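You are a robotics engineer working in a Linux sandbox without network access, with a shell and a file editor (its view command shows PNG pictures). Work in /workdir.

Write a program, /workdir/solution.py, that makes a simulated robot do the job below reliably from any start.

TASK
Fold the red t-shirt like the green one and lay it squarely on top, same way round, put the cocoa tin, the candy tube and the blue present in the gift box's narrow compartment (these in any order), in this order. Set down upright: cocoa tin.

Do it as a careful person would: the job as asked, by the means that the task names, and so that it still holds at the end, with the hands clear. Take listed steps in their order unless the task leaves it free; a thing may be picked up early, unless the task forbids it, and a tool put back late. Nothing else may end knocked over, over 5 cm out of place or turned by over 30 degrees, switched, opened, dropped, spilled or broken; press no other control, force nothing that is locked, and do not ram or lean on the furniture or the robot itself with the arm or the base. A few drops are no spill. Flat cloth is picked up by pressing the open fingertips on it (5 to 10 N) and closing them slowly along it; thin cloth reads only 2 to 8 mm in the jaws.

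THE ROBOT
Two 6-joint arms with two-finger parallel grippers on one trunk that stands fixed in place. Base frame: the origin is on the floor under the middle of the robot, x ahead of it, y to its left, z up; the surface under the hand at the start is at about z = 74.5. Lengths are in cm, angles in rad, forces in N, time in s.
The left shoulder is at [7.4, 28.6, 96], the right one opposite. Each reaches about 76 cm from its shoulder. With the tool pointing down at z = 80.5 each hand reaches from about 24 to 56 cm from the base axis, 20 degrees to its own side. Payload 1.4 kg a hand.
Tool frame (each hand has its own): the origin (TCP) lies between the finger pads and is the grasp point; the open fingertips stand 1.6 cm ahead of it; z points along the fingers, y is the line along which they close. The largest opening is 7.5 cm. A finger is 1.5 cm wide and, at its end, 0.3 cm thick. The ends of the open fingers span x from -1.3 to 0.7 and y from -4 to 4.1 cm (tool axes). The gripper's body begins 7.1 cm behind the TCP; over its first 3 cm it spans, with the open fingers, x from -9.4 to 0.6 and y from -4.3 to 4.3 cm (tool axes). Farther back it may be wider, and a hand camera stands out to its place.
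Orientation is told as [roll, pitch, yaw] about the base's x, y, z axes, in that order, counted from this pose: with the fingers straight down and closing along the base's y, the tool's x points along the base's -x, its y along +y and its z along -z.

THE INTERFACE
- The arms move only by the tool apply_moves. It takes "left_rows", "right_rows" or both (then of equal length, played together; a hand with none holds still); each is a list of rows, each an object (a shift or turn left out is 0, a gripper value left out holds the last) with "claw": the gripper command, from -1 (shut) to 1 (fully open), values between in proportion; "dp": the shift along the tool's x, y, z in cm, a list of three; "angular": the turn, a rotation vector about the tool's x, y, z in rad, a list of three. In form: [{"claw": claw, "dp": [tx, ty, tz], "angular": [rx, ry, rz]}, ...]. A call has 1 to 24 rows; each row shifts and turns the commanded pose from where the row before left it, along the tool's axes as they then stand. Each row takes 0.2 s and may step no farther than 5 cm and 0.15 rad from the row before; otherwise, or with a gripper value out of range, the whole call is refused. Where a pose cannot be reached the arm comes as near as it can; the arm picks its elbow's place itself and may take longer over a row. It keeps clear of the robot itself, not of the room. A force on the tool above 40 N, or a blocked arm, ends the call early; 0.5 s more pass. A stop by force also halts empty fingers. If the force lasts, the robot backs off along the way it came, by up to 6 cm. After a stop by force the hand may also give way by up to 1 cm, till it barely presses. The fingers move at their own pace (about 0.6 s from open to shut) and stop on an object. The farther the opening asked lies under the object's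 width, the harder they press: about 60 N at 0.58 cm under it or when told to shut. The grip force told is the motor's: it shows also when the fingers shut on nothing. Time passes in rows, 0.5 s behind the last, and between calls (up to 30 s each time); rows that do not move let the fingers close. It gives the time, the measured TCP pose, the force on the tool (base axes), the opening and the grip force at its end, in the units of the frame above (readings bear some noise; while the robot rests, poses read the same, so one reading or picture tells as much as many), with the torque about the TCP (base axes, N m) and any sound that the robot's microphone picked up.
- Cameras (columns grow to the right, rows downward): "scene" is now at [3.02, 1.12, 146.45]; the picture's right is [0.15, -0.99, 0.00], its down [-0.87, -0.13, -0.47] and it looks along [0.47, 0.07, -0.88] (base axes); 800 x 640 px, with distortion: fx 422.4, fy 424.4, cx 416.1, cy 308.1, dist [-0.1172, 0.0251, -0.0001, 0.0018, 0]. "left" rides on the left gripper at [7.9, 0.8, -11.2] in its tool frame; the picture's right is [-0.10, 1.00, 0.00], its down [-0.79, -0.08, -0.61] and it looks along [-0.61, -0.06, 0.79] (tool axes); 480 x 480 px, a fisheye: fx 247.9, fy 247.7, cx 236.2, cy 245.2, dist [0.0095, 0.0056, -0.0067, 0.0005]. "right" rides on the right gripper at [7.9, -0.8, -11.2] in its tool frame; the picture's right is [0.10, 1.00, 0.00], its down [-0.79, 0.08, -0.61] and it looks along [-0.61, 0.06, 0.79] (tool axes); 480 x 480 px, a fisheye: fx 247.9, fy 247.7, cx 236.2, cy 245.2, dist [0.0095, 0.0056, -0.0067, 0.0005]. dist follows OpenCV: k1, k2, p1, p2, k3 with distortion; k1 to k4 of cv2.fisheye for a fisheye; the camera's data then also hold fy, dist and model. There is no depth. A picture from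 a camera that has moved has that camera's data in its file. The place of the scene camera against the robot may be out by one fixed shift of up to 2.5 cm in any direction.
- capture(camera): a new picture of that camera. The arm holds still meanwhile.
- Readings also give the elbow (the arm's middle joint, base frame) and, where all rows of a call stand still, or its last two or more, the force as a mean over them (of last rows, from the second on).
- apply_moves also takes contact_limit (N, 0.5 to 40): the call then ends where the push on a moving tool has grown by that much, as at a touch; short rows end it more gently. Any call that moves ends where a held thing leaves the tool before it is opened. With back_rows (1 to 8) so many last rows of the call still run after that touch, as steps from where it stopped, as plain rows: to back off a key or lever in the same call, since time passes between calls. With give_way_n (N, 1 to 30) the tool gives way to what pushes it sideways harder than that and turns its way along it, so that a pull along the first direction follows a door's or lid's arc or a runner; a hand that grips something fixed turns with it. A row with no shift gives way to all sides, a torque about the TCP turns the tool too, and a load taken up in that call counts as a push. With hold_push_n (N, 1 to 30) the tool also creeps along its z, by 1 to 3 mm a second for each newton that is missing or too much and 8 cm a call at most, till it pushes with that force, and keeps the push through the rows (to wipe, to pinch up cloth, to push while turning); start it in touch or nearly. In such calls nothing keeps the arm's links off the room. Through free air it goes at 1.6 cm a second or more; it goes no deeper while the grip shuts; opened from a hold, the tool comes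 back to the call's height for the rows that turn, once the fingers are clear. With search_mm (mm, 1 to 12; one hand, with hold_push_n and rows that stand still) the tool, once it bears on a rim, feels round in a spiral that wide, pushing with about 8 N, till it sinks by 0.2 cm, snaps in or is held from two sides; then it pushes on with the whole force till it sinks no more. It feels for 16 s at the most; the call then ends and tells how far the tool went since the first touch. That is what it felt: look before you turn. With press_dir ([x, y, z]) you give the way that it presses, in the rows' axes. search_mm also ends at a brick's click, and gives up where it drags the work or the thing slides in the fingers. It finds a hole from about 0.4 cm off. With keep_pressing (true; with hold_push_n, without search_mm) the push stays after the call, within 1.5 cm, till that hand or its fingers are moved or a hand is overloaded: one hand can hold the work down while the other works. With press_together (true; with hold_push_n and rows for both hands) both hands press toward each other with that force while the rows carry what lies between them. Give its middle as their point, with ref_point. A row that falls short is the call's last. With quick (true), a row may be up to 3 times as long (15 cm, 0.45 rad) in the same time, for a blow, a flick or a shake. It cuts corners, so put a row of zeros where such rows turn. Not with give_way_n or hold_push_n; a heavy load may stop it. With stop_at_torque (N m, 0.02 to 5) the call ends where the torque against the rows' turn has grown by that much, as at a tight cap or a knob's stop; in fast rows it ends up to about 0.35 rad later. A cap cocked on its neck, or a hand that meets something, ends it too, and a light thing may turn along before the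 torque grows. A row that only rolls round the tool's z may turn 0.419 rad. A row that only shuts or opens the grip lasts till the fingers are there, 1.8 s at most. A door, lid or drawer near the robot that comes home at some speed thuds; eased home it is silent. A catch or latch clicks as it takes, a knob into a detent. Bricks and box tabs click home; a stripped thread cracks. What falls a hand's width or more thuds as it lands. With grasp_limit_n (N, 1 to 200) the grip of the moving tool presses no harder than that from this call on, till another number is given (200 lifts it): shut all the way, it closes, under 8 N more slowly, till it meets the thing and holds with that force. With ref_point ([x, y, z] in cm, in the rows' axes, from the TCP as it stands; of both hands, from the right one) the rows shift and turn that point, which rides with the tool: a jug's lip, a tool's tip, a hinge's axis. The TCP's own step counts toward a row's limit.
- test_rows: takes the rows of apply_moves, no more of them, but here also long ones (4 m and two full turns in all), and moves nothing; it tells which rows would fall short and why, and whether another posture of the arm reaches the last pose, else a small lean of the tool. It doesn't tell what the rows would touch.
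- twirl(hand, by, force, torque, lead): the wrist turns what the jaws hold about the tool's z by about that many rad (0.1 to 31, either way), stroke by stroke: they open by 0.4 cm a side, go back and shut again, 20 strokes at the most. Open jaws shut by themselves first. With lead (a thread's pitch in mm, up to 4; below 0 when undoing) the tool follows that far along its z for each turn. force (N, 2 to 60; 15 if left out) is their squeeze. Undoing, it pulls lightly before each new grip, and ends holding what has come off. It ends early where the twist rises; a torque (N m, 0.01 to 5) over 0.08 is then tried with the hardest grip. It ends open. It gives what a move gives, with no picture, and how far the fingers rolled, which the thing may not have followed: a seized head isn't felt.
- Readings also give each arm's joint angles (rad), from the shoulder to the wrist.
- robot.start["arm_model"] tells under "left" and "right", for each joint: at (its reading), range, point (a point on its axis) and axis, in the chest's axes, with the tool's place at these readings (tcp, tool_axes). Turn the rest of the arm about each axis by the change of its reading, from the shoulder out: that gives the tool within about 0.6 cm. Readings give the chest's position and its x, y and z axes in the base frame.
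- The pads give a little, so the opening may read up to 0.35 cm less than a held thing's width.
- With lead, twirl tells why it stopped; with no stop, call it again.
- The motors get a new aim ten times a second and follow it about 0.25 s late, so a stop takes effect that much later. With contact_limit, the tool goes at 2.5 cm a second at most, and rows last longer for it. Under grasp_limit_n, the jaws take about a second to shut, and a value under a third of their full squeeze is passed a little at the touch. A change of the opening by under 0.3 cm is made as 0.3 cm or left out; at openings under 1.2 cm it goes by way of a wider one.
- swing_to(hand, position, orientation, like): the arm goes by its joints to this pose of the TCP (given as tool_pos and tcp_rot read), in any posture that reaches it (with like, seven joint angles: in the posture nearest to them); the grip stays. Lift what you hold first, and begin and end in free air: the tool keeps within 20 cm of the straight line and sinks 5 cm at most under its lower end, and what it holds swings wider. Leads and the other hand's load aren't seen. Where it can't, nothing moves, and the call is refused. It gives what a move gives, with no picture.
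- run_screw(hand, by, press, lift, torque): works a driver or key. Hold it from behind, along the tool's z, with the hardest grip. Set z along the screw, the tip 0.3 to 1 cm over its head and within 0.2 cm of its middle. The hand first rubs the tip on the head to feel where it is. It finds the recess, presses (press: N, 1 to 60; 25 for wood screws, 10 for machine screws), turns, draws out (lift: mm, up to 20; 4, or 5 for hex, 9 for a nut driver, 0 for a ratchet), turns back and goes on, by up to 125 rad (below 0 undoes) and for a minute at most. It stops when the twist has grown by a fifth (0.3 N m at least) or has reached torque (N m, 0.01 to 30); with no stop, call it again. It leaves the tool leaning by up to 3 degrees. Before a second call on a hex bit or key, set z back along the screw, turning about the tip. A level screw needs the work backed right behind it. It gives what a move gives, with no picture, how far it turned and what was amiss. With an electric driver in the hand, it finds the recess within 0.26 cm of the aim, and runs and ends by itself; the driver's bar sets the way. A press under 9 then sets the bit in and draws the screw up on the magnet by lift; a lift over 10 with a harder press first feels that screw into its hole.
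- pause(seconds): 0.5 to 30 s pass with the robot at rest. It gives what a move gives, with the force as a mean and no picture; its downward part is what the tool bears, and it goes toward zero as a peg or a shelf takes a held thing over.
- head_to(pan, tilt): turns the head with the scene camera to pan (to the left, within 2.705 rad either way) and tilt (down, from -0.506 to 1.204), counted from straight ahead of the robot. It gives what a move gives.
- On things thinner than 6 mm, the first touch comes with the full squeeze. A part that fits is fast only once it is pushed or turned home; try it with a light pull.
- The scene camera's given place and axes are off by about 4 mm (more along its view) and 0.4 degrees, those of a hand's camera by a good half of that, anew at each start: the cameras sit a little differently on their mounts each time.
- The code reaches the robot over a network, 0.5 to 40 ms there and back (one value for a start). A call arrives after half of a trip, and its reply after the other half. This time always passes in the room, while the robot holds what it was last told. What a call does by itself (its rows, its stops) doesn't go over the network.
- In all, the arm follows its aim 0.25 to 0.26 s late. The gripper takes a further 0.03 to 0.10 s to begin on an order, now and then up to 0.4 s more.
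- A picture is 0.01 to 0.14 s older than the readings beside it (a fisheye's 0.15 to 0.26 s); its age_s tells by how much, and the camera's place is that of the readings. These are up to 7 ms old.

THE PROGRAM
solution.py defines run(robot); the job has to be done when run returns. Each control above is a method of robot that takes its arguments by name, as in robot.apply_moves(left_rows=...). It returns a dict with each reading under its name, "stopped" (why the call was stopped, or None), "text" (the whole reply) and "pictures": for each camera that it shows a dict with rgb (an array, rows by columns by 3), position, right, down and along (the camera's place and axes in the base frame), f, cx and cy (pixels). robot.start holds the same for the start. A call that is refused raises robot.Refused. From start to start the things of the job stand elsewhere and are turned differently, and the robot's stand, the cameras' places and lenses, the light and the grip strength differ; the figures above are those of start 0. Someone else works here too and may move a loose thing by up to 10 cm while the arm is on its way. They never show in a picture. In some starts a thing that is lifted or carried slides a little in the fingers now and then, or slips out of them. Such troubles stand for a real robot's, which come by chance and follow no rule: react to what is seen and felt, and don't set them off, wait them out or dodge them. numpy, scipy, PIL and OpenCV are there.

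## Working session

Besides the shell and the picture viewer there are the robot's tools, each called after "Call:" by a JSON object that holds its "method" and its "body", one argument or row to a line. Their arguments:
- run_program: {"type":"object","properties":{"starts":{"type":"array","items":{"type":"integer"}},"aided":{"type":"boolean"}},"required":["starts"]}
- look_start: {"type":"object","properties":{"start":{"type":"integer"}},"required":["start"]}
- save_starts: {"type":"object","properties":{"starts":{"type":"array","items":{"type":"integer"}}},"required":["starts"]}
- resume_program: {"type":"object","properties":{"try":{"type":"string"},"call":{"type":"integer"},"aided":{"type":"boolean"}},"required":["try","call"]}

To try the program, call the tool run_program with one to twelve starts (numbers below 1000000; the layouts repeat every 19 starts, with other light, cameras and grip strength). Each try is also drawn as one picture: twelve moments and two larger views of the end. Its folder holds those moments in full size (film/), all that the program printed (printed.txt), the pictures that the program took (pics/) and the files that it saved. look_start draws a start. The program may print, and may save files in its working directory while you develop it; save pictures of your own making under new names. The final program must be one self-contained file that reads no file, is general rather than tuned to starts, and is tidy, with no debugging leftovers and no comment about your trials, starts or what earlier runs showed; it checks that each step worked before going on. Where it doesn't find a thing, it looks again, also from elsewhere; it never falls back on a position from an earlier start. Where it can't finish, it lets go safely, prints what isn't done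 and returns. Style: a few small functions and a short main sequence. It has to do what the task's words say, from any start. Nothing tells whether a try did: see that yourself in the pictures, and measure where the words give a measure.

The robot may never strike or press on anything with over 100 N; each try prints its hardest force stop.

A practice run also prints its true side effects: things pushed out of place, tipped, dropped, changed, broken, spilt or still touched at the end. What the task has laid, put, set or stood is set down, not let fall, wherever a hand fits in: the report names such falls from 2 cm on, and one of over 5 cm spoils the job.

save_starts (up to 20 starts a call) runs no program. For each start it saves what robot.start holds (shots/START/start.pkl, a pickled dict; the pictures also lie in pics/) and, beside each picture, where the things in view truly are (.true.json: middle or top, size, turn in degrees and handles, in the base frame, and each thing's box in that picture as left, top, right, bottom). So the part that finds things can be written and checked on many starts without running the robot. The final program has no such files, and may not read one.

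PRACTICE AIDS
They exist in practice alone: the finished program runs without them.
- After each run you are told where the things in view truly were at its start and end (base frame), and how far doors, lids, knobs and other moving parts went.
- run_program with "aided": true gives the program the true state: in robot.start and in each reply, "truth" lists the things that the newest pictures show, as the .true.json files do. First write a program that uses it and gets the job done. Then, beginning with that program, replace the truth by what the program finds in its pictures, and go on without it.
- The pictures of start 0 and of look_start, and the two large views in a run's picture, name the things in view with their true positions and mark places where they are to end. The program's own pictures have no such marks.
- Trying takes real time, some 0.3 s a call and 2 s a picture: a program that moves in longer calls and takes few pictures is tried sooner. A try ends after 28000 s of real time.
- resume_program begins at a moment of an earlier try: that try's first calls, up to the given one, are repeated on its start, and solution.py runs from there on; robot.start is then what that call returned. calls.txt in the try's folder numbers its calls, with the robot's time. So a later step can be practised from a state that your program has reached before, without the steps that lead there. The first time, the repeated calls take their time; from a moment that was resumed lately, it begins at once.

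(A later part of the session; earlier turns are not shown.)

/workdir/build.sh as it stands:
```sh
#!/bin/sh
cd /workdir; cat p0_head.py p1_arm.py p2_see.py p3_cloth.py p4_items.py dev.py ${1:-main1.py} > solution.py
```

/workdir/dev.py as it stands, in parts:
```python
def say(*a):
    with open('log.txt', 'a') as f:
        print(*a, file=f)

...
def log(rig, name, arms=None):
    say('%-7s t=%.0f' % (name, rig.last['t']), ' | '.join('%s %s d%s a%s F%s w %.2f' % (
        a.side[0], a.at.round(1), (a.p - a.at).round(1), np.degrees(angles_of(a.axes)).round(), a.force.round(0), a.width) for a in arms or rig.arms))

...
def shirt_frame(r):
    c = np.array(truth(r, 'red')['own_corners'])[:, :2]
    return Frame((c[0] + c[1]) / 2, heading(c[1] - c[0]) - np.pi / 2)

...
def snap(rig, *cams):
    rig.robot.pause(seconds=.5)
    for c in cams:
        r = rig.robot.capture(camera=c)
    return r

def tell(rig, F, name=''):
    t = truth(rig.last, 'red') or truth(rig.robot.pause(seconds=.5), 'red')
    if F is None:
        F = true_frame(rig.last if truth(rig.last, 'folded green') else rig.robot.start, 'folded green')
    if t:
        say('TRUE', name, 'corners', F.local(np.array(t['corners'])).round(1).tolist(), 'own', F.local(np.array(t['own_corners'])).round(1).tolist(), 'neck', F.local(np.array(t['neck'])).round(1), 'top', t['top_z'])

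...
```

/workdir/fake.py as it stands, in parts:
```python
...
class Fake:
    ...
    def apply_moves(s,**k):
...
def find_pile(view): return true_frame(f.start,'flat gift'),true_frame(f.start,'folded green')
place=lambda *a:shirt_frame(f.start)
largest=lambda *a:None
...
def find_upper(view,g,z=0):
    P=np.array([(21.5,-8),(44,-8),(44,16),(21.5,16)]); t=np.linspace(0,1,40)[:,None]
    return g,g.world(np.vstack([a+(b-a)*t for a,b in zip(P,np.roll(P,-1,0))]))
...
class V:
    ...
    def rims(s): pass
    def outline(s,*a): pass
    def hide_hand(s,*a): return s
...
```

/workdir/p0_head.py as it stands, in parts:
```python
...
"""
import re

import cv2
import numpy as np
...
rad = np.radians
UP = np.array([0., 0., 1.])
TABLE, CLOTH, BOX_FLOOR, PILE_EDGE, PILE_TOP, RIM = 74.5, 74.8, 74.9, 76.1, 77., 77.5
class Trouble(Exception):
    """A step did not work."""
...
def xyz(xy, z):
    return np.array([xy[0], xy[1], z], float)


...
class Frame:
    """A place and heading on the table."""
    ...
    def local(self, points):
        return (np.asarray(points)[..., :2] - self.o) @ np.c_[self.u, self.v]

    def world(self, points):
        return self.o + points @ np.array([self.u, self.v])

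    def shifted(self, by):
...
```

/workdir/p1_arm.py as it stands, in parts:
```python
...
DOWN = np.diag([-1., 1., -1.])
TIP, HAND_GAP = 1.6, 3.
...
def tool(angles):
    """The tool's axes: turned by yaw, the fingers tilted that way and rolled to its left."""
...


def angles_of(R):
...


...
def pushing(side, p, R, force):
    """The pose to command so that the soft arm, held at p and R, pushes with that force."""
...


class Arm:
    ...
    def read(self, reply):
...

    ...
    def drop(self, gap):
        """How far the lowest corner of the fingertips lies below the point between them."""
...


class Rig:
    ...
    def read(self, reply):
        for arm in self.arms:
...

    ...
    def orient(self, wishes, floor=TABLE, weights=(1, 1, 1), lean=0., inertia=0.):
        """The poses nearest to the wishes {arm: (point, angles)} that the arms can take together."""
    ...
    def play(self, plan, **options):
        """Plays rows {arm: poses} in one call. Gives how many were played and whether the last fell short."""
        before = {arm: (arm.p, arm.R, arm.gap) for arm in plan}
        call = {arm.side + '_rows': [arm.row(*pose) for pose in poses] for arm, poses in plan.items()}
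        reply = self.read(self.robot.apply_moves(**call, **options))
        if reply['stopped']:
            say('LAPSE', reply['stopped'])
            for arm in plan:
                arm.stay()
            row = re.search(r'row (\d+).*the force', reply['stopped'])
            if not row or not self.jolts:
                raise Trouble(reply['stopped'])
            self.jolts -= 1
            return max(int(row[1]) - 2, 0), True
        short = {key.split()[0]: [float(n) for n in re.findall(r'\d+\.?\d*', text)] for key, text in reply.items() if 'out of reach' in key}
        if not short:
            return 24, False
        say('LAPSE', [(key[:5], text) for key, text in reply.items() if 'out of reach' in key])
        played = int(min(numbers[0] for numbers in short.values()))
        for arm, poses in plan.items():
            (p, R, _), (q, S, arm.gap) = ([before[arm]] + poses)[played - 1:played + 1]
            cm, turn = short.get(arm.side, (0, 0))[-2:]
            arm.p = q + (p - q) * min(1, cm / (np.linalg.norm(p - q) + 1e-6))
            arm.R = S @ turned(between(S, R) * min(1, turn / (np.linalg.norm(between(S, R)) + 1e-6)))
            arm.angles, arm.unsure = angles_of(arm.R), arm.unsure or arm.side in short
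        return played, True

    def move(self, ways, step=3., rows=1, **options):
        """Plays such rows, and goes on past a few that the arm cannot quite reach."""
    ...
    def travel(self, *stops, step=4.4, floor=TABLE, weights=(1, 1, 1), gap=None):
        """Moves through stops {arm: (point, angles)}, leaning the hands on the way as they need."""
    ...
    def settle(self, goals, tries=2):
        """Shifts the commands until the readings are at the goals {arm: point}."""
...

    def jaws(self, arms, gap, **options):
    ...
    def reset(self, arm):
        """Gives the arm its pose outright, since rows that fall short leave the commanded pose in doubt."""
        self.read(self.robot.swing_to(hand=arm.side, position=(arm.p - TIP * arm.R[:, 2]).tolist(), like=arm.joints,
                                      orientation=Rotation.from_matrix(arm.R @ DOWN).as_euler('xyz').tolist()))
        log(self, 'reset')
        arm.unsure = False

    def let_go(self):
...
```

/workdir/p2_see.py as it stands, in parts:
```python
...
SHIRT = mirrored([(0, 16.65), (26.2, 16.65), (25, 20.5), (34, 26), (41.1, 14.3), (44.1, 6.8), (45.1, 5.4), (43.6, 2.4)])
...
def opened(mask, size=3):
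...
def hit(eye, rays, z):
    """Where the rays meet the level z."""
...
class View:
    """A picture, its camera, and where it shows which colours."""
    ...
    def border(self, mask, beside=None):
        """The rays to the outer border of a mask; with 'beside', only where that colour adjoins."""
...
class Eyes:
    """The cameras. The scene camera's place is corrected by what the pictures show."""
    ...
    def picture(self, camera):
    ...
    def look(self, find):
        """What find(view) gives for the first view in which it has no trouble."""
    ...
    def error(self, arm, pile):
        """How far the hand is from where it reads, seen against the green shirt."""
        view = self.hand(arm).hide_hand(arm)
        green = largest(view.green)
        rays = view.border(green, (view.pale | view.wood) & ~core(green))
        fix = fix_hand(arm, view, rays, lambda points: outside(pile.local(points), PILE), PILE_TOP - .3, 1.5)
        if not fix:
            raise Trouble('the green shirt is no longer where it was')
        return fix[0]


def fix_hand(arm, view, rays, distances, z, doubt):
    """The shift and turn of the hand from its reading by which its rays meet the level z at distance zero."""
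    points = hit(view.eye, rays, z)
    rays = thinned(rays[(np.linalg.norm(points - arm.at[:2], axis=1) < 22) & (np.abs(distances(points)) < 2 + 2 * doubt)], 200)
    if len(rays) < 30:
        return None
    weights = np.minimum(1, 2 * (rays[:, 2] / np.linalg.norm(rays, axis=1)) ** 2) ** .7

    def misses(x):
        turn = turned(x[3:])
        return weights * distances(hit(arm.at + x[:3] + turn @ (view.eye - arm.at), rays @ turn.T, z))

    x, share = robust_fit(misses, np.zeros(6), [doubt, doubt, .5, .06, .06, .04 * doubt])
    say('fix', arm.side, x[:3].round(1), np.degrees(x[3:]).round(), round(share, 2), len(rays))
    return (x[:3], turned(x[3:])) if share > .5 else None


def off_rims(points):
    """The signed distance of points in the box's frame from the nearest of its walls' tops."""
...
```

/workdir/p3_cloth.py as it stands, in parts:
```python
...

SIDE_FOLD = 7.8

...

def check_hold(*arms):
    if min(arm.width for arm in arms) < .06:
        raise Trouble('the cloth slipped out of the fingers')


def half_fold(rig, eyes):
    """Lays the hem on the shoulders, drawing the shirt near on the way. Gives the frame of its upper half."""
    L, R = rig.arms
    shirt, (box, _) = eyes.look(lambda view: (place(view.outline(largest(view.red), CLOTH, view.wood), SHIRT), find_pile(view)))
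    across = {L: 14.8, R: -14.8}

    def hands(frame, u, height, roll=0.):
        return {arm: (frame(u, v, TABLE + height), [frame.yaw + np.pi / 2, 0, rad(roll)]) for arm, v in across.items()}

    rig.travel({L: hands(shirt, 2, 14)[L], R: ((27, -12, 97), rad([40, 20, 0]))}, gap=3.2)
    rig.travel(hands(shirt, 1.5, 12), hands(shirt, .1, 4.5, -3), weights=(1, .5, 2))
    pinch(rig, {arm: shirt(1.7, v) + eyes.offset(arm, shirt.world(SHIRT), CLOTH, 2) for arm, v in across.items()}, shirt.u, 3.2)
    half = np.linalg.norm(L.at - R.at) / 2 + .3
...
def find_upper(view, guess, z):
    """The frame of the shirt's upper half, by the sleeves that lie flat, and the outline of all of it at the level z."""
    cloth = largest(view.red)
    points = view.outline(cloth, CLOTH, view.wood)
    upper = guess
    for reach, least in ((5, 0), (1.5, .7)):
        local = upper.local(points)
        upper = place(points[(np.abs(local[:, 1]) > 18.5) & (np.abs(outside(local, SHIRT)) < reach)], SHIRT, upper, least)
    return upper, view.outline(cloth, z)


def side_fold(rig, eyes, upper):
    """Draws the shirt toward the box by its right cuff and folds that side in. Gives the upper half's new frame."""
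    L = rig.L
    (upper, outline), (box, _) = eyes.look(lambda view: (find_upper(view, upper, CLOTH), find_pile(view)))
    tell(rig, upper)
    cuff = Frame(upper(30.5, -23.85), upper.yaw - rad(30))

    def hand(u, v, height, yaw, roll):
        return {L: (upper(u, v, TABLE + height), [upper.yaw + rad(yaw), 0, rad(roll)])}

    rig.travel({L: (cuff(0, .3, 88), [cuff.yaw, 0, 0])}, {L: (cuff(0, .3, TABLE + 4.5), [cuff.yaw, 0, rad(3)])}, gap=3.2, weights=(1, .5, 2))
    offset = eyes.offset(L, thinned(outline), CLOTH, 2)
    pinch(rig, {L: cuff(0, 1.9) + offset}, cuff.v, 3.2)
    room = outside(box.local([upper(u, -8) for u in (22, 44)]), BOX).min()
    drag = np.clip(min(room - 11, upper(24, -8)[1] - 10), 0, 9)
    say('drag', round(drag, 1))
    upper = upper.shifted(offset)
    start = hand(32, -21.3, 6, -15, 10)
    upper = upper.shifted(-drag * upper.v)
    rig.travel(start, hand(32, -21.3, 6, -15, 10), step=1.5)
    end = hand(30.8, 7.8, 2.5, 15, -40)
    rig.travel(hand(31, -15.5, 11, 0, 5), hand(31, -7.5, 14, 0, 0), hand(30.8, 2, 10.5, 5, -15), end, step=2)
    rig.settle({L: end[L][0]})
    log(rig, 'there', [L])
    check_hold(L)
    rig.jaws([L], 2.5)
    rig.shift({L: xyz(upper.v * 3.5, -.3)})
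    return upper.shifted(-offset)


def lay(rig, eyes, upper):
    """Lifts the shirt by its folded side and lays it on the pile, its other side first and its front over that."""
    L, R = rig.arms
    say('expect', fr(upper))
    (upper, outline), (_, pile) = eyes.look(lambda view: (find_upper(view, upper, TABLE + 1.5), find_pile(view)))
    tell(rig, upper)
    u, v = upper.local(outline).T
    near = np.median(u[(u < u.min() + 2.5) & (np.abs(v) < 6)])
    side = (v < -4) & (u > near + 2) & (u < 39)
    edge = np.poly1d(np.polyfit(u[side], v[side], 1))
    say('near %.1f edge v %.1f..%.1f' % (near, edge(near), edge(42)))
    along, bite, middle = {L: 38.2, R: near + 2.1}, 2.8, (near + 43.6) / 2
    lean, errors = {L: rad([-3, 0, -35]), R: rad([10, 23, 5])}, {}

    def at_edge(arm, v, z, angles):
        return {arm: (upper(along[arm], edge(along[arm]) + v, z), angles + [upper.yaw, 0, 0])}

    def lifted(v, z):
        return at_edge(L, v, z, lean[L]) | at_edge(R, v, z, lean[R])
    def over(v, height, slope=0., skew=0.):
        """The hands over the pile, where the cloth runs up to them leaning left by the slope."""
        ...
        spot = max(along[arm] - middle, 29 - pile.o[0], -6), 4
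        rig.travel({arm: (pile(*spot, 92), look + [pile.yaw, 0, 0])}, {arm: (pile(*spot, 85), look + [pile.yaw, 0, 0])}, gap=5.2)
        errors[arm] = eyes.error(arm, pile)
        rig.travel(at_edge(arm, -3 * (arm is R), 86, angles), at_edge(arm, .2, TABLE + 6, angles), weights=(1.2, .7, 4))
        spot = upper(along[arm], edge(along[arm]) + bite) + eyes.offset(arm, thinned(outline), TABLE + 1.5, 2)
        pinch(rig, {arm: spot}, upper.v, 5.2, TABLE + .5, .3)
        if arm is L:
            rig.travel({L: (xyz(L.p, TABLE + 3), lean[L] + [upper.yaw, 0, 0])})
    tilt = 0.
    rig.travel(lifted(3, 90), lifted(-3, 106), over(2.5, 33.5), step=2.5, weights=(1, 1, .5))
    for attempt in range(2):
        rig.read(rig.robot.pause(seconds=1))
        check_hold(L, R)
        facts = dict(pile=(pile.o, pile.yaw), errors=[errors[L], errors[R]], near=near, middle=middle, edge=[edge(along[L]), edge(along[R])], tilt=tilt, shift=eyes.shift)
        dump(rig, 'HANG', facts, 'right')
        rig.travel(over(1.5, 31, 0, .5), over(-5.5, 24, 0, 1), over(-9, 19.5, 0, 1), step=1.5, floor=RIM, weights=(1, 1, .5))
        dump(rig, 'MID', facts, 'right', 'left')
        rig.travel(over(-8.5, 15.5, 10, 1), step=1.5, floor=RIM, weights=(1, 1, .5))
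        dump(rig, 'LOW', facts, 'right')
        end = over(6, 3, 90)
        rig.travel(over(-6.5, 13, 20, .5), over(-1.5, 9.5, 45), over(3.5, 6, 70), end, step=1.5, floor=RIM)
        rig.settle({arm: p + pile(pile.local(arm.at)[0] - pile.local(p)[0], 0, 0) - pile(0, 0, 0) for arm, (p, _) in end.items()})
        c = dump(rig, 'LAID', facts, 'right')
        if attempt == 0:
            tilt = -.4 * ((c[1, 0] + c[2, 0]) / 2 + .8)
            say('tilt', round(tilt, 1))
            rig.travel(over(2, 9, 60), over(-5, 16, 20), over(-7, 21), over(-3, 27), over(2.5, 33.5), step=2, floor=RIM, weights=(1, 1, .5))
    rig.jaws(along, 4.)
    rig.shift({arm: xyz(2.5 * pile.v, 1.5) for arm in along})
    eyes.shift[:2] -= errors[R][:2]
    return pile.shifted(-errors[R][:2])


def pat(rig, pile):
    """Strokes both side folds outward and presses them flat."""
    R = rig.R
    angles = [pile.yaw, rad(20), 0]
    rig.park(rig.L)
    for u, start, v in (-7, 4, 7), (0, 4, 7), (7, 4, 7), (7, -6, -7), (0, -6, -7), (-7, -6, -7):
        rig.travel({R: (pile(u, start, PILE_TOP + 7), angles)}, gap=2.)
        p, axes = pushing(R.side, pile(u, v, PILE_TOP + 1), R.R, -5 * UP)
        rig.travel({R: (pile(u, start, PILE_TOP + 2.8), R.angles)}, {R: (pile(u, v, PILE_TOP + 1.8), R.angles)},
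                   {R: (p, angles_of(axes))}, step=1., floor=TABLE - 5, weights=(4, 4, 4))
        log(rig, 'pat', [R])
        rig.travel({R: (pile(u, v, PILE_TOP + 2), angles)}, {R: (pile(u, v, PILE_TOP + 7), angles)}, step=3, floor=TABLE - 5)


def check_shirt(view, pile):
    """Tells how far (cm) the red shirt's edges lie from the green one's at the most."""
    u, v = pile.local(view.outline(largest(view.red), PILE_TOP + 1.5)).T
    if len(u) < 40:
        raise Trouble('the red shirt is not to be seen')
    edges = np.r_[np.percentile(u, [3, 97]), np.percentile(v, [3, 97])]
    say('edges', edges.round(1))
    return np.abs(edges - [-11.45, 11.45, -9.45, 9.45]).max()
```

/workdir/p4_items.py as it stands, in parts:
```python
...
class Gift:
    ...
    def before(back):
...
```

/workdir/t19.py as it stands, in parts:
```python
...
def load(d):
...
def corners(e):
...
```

```bash
cd /workdir && python3 - <<'EOF'
import re
s=open('p3_cloth.py').read()

# --- nip / pinch
a=s.index('SIDE_FOLD = 7.8'); b=s.index('def check_hold')
s=s[:a]+'''SIDE_FOLD = 7.2


def nip(rig, bites, inward, gap, z, lags):
    """Presses one finger on each bite {arm: xy} and one beside the cloth, draws that one in and lifts a little.

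    The stroke is longer by the lags {arm: cm}. Gives how far friction held each hand back.
    """
    above = {arm: xyz(bite - inward * gap / 2, z + 1.2 + arm.drop(gap)) for arm, bite in bites.items()}
    rig.shift({arm: above[arm] - arm.at for arm in bites}, gap=gap)
    rig.settle(above)
    stroke = xyz(inward * (gap / 2 - .2), 0)
    free = {arm: (arm.p + stroke + 2 * UP, arm.angles) for arm in bites}
    touch = {arm: arm.p + (z - arm.at[2]) * UP for arm in bites}
    press = {arm: pushing(arm.side, touch[arm], arm.R, -7 * UP) for arm in bites}
    rig.travel({arm: (touch[arm] - .3 * UP, arm.angles) for arm in bites},
               {arm: (p, angles_of(R)) for arm, (p, R) in press.items()}, step=.7, floor=TABLE - 5, weights=(4, 4, 4))
    log(rig, 'down', bites); say('   off', [(arm.at[:2] - above[arm][:2]).round(1) for arm in bites])
    ends = rig.orient({arm: (arm.p + stroke + xyz(lags[arm] * inward, 0), arm.angles) for arm in bites}, TABLE - 5, (4, 4, 4))
    rig.move({arm: [(p, tool(angles), 0.)] for arm, (p, angles) in ends.items()}, rows=int(gap / .8))
    rig.jaws(bites, 0.)
    log(rig, 'shut', bites); say('   off', [(arm.at[:2] - bite).round(1) for arm, bite in bites.items()])
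    lags = {arm: np.clip(lags[arm] + (bite - arm.at[:2]) @ inward - .8, 0, 3) for arm, bite in bites.items()}
    rig.travel(free, step=1.5, floor=TABLE - 5, weights=(3, 3, 3))
    say('   widths', [arm.width for arm in bites])
    return lags


def pinch(rig, bites, inward, gap, z=CLOTH, thinnest=.1):
    """Takes the cloth at the bites {arm: xy}. A hand that gets too little of it tries again, deeper."""
    lags = dict.fromkeys(bites, 0.)
    for deeper in (0, .5, 1):
        lags = nip(rig, {arm: bite + deeper * inward for arm, bite in bites.items()}, inward, gap, z, lags)
        bites = {arm: bite for arm, bite in bites.items() if arm.width < thinnest}
        if not bites:
            return
        say('RETRY pinch')
    raise Trouble('the fingers missed the cloth')


'''+s[b:]

# --- slide
s=s.replace('''def half_fold(rig, eyes):
    """Lays the hem on the shoulders, drawing the shirt near on the way. Gives the frame of its upper half."""
    L, R = rig.arms
    shirt, (box, _) = eyes.look(lambda view: (place(view.outline(largest(view.red), CLOTH, view.wood), SHIRT), find_pile(view)))
''','''def make_room(rig, eyes):
    """Slides the shirt away from the robot until the hands have room at its hem. Gives its frame and the box's."""
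    L = rig.L
    for slides_left in (2, 1, 0):
        shirt, (box, _) = eyes.look(lambda view: (place(view.outline(largest(view.red), CLOTH, view.wood), SHIRT), find_pile(view)))
        short = 26 - shirt.world(SHIRT)[:, 0].min()
        say('short', round(short, 1))
        if short < 2 or not slides_left:
            return shirt, box
        angles = [shirt.yaw, rad(20), 0]
        rig.travel({L: (shirt(33, 0, 88), angles)}, {L: (shirt(33, 0, TABLE + 3), angles)}, gap=5.)
        p, axes = pushing(L.side, L.p + (CLOTH - L.at[2]) * UP, L.R, -4 * UP)
        rig.travel({L: (p, angles_of(axes))}, {L: (p + xyz((short + 1) * shirt.u, 0), angles_of(axes))},
                   step=.8, floor=TABLE - 5, weights=(4, 4, 4))
        log(rig, 'slid', [L])
        rig.shift({L: xyz(L.at - L.p, 7)})


def half_fold(rig, eyes):
    """Lays the hem on the shoulders, drawing the shirt near on the way. Gives the frame of its upper half."""
    L, R = rig.arms
    shirt, box = make_room(rig, eyes)
''')

# --- find_upper / fold line
s=s.replace('''    cloth = largest(view.red)
    points = view.outline(cloth, CLOTH, view.wood)
''','''    cloth = opened(view.red)
    points = view.outline(cloth, CLOTH, view.wood)
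''')
s=s.replace('''    return upper, view.outline(cloth, z)

''','''    return upper, view.outline(largest(view.red), z)


def fold_line(upper, outline):
    """The v of the folded side as a function of u."""
    u, v = upper.local(outline).T
    side = (np.abs(v + 9.5) < 5.5) & (np.abs(u - 31.5) < 7.5)
    if side.sum() < 20:
        raise Trouble('the side of the shirt is not folded')
    return np.poly1d(np.polyfit(u[side], v[side], 1))


def fold_left(eyes, upper):
    """How much farther in the side fold has to come, as the scene camera shows it past the hand."""
    view = View(eyes.picture('scene'), eyes.shift)
    try:
        seen = find_upper(view, upper, CLOTH)[0]
        return -fold_line(seen, view.outline(opened(view.red), TABLE + 1.5, view.wood))(31) - SIDE_FOLD
    except Trouble:
        say('RETRY no look at the fold')
        return 2.

''',1)
a=s.index("    end = hand(30.8, 7.8, 2.5, 15, -40)"); b=s.index("    rig.settle({L: end[L][0]})")
s=s[:a]+'''    rig.travel(hand(31, -16, 10.5, 0, 5), hand(31, -9, 12.5, 0, 0), hand(30.8, -1, 9.5, 5, -5), hand(30.8, 3.5, 3.5, 10, -10), step=2)
    more = np.clip(2 * fold_left(eyes, upper.shifted(-offset)), 0, 9)
    say('more', round(more, 1)); log(rig, 'half', [L])
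    end = hand(30.8, upper.local(L.at)[1] + more, 2.5, 15, -40)
    rig.travel(hand(30.8, 3.5 + more / 2, 4.5, 12, -25), end, step=1.5)
'''+s[b:]

s=s.replace('''    (upper, outline), (_, pile) = eyes.look(lambda view: (find_upper(view, upper, TABLE + 1.5), find_pile(view)))
    tell(rig, upper)
    u, v = upper.local(outline).T
    near = np.median(u[(u < u.min() + 2.5) & (np.abs(v) < 6)])
    side = (v < -4) & (u > near + 2) & (u < 39)
    edge = np.poly1d(np.polyfit(u[side], v[side], 1))
''','''    (upper, outline), (box, pile) = eyes.look(lambda view: (find_upper(view, upper, TABLE + 1.5), find_pile(view)))
    tell(rig, upper)
    u, v = upper.local(outline).T
    near, edge = np.median(u[(u < u.min() + 2.5) & (np.abs(v) < 6)]), fold_line(upper, outline)
''')
a=s.index("    tilt = 0.\n"); b=s.index("    rig.jaws(along, 4.)")
s=s[:a]+'''    tilt = 0.
    rig.travel(lifted(3, 90), lifted(-3, 106), over(5, 33), step=2.5, weights=(1, 1, .5))
    for tries_left in (2, 1, 0):
        rig.read(rig.robot.pause(seconds=1))
        check_hold(L, R)
        rig.travel(over(4, 30.5, 0, .5), over(-3.3, 23.5, 0, 1), over(-7.3, 19, 0, 1), step=1.5, floor=RIM, weights=(1, 1, .5))
        off = eyes.near_end(R, errors[R], box, pile) + 11
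        say('off', round(off, 1), 'tilt', round(tilt, 1)); rig.read(rig.robot.pause(seconds=.5)); tell(rig, None, 'MID')
        if abs(off) < 1.3 - .2 * tries_left or not tries_left:
            break
        tilt = np.clip(tilt - .4 * off, -2, 2)
        rig.travel(over(-3.3, 24), over(4, 30.5), over(5, 33), step=2, floor=RIM, weights=(1, 1, .5))
    end = over(5.4, 3, 90)
    rig.travel(over(-7, 15, 10, 1), over(-5.5, 12.5, 20, .5), over(-1.3, 9.2, 45), over(3.1, 5.8, 70), end, step=1.5, floor=RIM)
    rig.settle({arm: p + pile(pile.local(arm.at)[0] - pile.local(p)[0], 0, 0) - pile(0, 0, 0) for arm, (p, _) in end.items()})
    log(rig, 'laid'); snap(rig, 'right'); rig.read(rig.robot.pause(seconds=.5)); tell(rig, None, 'LAID')
'''+s[b:]
s=s.replace("for u, start, v in (-7, 4, 7), (0, 4, 7), (7, 4, 7), (7, -6, -7), (0, -6, -7), (-7, -6, -7):","for u, start, v in (-7, 3.5, 6.5), (0, 3.5, 6.5), (7, 3.5, 6.5), (7, -5.3, -6.3), (0, -5.3, -6.3), (-7, -5.3, -6.3):")
s=s.replace("[-11.45, 11.45, -9.45, 9.45]","[-11.2, 9.6, -9.2, 9.2]")
open('p3_cloth.py','w').write(s)

s=open('p2_see.py').read()
s=s.replace('''        return fix[0]


def fix_hand''','''        return fix[0]

    def near_end(self, arm, error, box, pile):
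        """The least u at which the red shirt touches the pile, seen from a hand with that error."""
        view = self.hand(arm).hide_hand(arm)
        fix = fix_hand(arm, view, view.rims(), lambda points: off_rims(box.local(points + error[:2])), RIM, .7, .35)
        shift, turn = fix or (np.zeros(3), np.eye(3))
        eye = arm.at + xyz(error, 0) + shift + turn @ (view.eye - arm.at)
        u, v = pile.local(hit(eye, view.border(largest(view.red)) @ turn.T, PILE_TOP + 1)).T
        u = np.sort(u[(np.abs(u) < 16) & (np.abs(v) < 14)])
        if len(u) < 40:
            raise Trouble('the red shirt does not hang over the green one')
        return u[5]


def fix_hand''')
s=s.replace("def fix_hand(arm, view, rays, distances, z, doubt):","def fix_hand(arm, view, rays, distances, z, doubt, least=.5):").replace("if share > .5 else None","if share > least else None")
open('p2_see.py','w').write(s)

s=open('p1_arm.py').read()
s=s.replace('''        reply = self.read(self.robot.apply_moves(**call, **options))
''','''        try:
            reply = self.read(self.robot.apply_moves(**call, **options))
        except self.robot.Refused as refusal:
            for arm in plan:
                arm.p, arm.R, arm.gap = before[arm]
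            raise Trouble(str(refusal))
''')
s=s.replace('''        self.read(self.robot.swing_to(hand=arm.side, position=(arm.p - TIP * arm.R[:, 2]).tolist(), like=arm.joints,
                                      orientation=Rotation.from_matrix(arm.R @ DOWN).as_euler('xyz').tolist()))
        log(self, 'reset')
        arm.unsure = False
''','''        with suppress(self.robot.Refused):
            self.read(self.robot.swing_to(hand=arm.side, position=(arm.p - TIP * arm.R[:, 2]).tolist(), like=arm.joints,
                                          orientation=Rotation.from_matrix(arm.R @ DOWN).as_euler('xyz').tolist()))
            log(self, 'reset')
            arm.unsure = False
''')
open('p1_arm.py','w').write(s)
s=open('p0_head.py').read()
s=s.replace("import re\n","import re\nfrom contextlib import suppress\n")
open('p0_head.py','w').write(s)
EOF
./build.sh main5.py; cat > t23.py <<'EOF'
from t19 import *
class A: pass
rows=[]
for s in (1,2,4,5,6,8,9,11,12,14,18):
    D=load(f'runs/030_start{s}')
    for k in (0,4):
        E=D[k:k+4]; F=E[0]['facts']; pile=Frame(*F['pile']); c=corners(E[3]); e=E[1]
        L=[l for l in open(f'runs/030_start{s}/log.txt').read().split('HANG')[0].splitlines() if l.startswith('box')][-1]
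        b=np.array(L.split('[')[1].split(']')[0].split(),float); box=Frame(b[:2],b[2])
        arm=A(); arm.at,arm.axes,arm.p,arm.width,_=e['arms'][1]; arm.side='right'
        eyes=Eyes(None); eyes.picture=lambda c:e['pics'][c]
        out=[]; say=lambda *a: out.append(a)
        m=eyes.near_end(arm,F['errors'][1],box,pile); rows.append((m,c[1,0]))
        print(s,round(m,1),c[1,0].round(1),*out[0][2:])
m,y=np.array(rows).T; p=np.polyfit(m,y,1); print(p,np.std(y-np.polyval(p,m)))
EOF
python3 t23.py; cat fake.py | head -60
```

```text
# dry run of solution.py against an ideal robot with truth in place of vision; reports the worst lack of clearance
import sys,pickle,json,glob,os,numpy as np
exec(open('/workdir/solution.py').read())
class Fake:
    class Refused(Exception): pass
    def __init__(s,n):
        s.start=pickle.load(open(f'/workdir/shots/{n}/start.pkl','rb'))
        s.start['truth']=json.load(open(f'/workdir/shots/{n}/pics/000_scene.true.json'))['things']
        s.r=dict(s.start); s.rig=Rig(s); s.worst=[]
    def apply_moves(s,**k):
        n=max(len(k.get(x+'_rows',[])) for x in ('left','right')); w=(0,)
        for i in range(n):
          for side in ('left','right'):
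            for row in k.get(side+'_rows',[])[i:i+1]:
                R=Rotation.from_euler('xyz',s.r[side+'_tcp_rot']).as_matrix()@DOWN
                assert np.linalg.norm(row['dp'])<=5 and np.linalg.norm(row['angular'])<=.15,row
                s.r[side+'_tool_pos']=np.array(s.r[side+'_tool_pos'])+R@row['dp']
                s.r[side+'_tcp_rot']=Rotation.from_matrix(R@turned(row['angular'])@DOWN).as_euler('xyz')
                s.r[side+'_width']=max((row['claw']+1)*3.75,s.__dict__.get('held',.6))
          s.rig.read(s.r); l=s.rig.lacks({a:(a.at,a.axes) for a in s.rig.arms},70)
          if l.max()>w[0]: w=(round(l.max(),1),(['plate','reach','plat','foot','floor','wall']*2+['arms']*30)[l.argmax()]+'LR '[min(l.argmax()//6,2)],'row',i,s.rig.L.at.round(),s.rig.R.at.round())
        if w[0]>1.1:
            f=sys._getframe()
            while f.f_code.co_name in ('apply_moves','send','move','travel','settle','jaws'): f=f.f_back
            s.worst.append(f'{f.f_code.co_name}:{f.f_lineno} '+' '.join(map(str,w)))
        s.r['t']+=.5+.2*n
        return dict(s.r)
    def capture(s,camera): return dict(s.start)
    def __getattr__(s,n): return lambda **k: dict(s.r)
def survey(eyes,view):
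    r=f.start; eyes.rig.wall=f.rig.wall=min(truth(r,k)['centre'][1] for k in ('coc','can','blu'))-7
    return true_frame(r,'flat gift')
def find_pile(view): return true_frame(f.start,'flat gift'),true_frame(f.start,'folded green')
place=lambda *a:shirt_frame(f.start)
largest=lambda *a:None
Eyes.offset=lambda *a,**k: np.zeros(2)
Eyes.error=lambda *a,**k: np.zeros(3)
def find_upper(view,g,z=0):
    P=np.array([(21.5,-8),(44,-8),(44,16),(21.5,16)]); t=np.linspace(0,1,40)[:,None]
    return g,g.world(np.vstack([a+(b-a)*t for a,b in zip(P,np.roll(P,-1,0))]))
def find_gift(view,gift,z=0):
    if gift.middle is None: t=truth(f.start,gift.name); gift.middle,gift.yaw=np.array(t['centre']),rad(t['yaw'])
    f.held=gift.width; return True
_mg=move_gift
def move_gift(rig,eyes,gift,plan,*a):
    _mg(rig,eyes,gift,plan,*a); gift.yaw=plan[2][0]; gift.lying=False
class V:
    red=wood=None
    def rims(s): pass
    def outline(s,*a): pass
    def hide_hand(s,*a): return s
check_shirt=lambda *a:0
dump=lambda *a:np.zeros((4,2))
Eyes.hand=lambda *a: V()
def scenes(s):
    s.rig.park(); yield V()
Eyes.scenes=scenes
def refind_gift(v,g): f.held=g.width; return True
in_hand=lambda v,a,g,h:h
fix_hand=lambda *a:NoneTraceback (most recent call last):
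  File "/workdir/t23.py", line 14, in <module>
    print(s,round(m,1),c[1,0].round(1),*out[0][2:])
                                        ~~~^^^
IndexError: list index out of range
```

```bash
cd /workdir && sed -i 's/out=\[\]; say=lambda \*a: out.append(a)/out=[]; import t19; t19.say=lambda *a: out.append(a)/' t23.py && python3 t23.py; tail -n +60 fake.py
```

```text
1 -9.3 -8.3 [ 0.   0.9 -0.3] [2. 0. 0.] 1.0 214
1 -10.6 -8.7 [ 0.   0.9 -0.3] [ 2.  0. -0.] 0.96 206
2 -11.4 -11.3 [-0.1 -0.4  0.1] [ 1. -2. -0.] 0.89 219
2 -10.1 -9.4 [-0.1 -0.4  0.2] [ 5. -2.  0.] 0.84 231
4 -11.6 -10.3 [-0.4  0.9  0.1] [ 2. -1. -0.] 0.93 208
4 -11.9 -10.1 [ 0.2  0.7 -0.2] [ 3.  0. -0.] 0.96 217
5 -11.2 -11.3 [-0.1  0.2 -0. ] [ 2. -0. -0.] 0.92 211
5 -10.6 -10.7 [-0.2  0.2 -0.1] [ 2. -1. -0.] 0.93 214
6 -12.8 -12.2 [-0.1 -0.2  0.1] [ 1. -2.  2.] 0.86 204
6 -11.7 -11.2 [ 0.1 -0.2  0.1] [ 1. -2.  2.] 0.91 209
8 -12.2 -12.0 [-0.1 -1.8  0.9] [5. 1. 1.] 0.95 210
8 -10.8 -10.1 [ 0.1 -1.7  0.7] [5. 2. 1.] 0.97 217
9 -9.5 -8.2 [-0.6 -1.3  0.5] [ 4. -1.  2.] 0.83 217
9 -10.2 -8.9 [-0.8 -1.4  0.6] [ 4. -1.  2.] 0.8 212
11 -11.9 -11.5 [-0.9 -0.7  0.4] [4. 2. 2.] 0.92 202
11 -10.5 -9.7 [-1.  -0.8  0.4] [4. 2. 2.] 0.94 205
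12 -14.3 -14.3 [-0.1 -1.5  0.7] [5. 1. 3.] 0.92 229
12 -11.0 -11.6 [ 0.1 -1.4  0.7] [5. 1. 3.] 0.96 222
14 -12.6 -12.5 [-0.4 -0.5  0.3] [4. 3. 2.] 0.77 213
14 -10.8 -11.1 [-0.4 -0.5  0.2] [4. 3. 2.] 0.71 214
18 -9.6 -8.3 [-0.1  0.1 -0. ] [1. 0. 1.] 0.9 201
18 -11.2 -10.9 [-0.   0.1 -0. ] [1. 1. 1.] 0.85 223
[1.18978797 2.72250246] 0.6267842308040872
fix_hand=lambda *a:None
find_box=lambda v,b:b
_pa=pack_all
def pack_all(*a):
    r=_pa(*a); f.held=.3; return r
os.chdir('/tmp')
for n in sys.argv[1:]:
    f=Fake(int(n)); run(f); print(n,'t=%.0f'%f.r['t'],*f.worst,sep='\n   ',flush=True)
```

```bash
cd /workdir && sed -i 's/box, pile) + 11$/box, pile) + 11.2/' p3_cloth.py && python3 - <<'EOF'
s=open('fake.py').read()
s=s.replace("check_shirt=lambda *a:0","""check_shirt=lambda *a:0
fold_left=lambda *a:2.
Eyes.near_end=lambda *a:-11.2
def place(*a):
    F=shirt_frame(f.start); short=26-F.world(SHIRT)[:,0].min(); f.looks=f.__dict__.get('looks',0)+1
    return F.shifted(short*F.u) if f.looks>1 and short>2 else F""")
open('fake.py','w').write(s)
EOF
./build.sh main5.py; (time python3 fake.py 0 10 6 7 9 14) 2>&1 | tail -40
```

```text
Not done: the gifts
0
   t=135
Not done: the gifts
10
   t=134
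Not done: the gifts
6
   t=135
Not done: the gifts
7
   t=135
Not done: the gifts
9
   t=127
Not done: the gifts
14
   t=128

real	0m37.056s
user	0m37.077s
sys	0m0.130s
```

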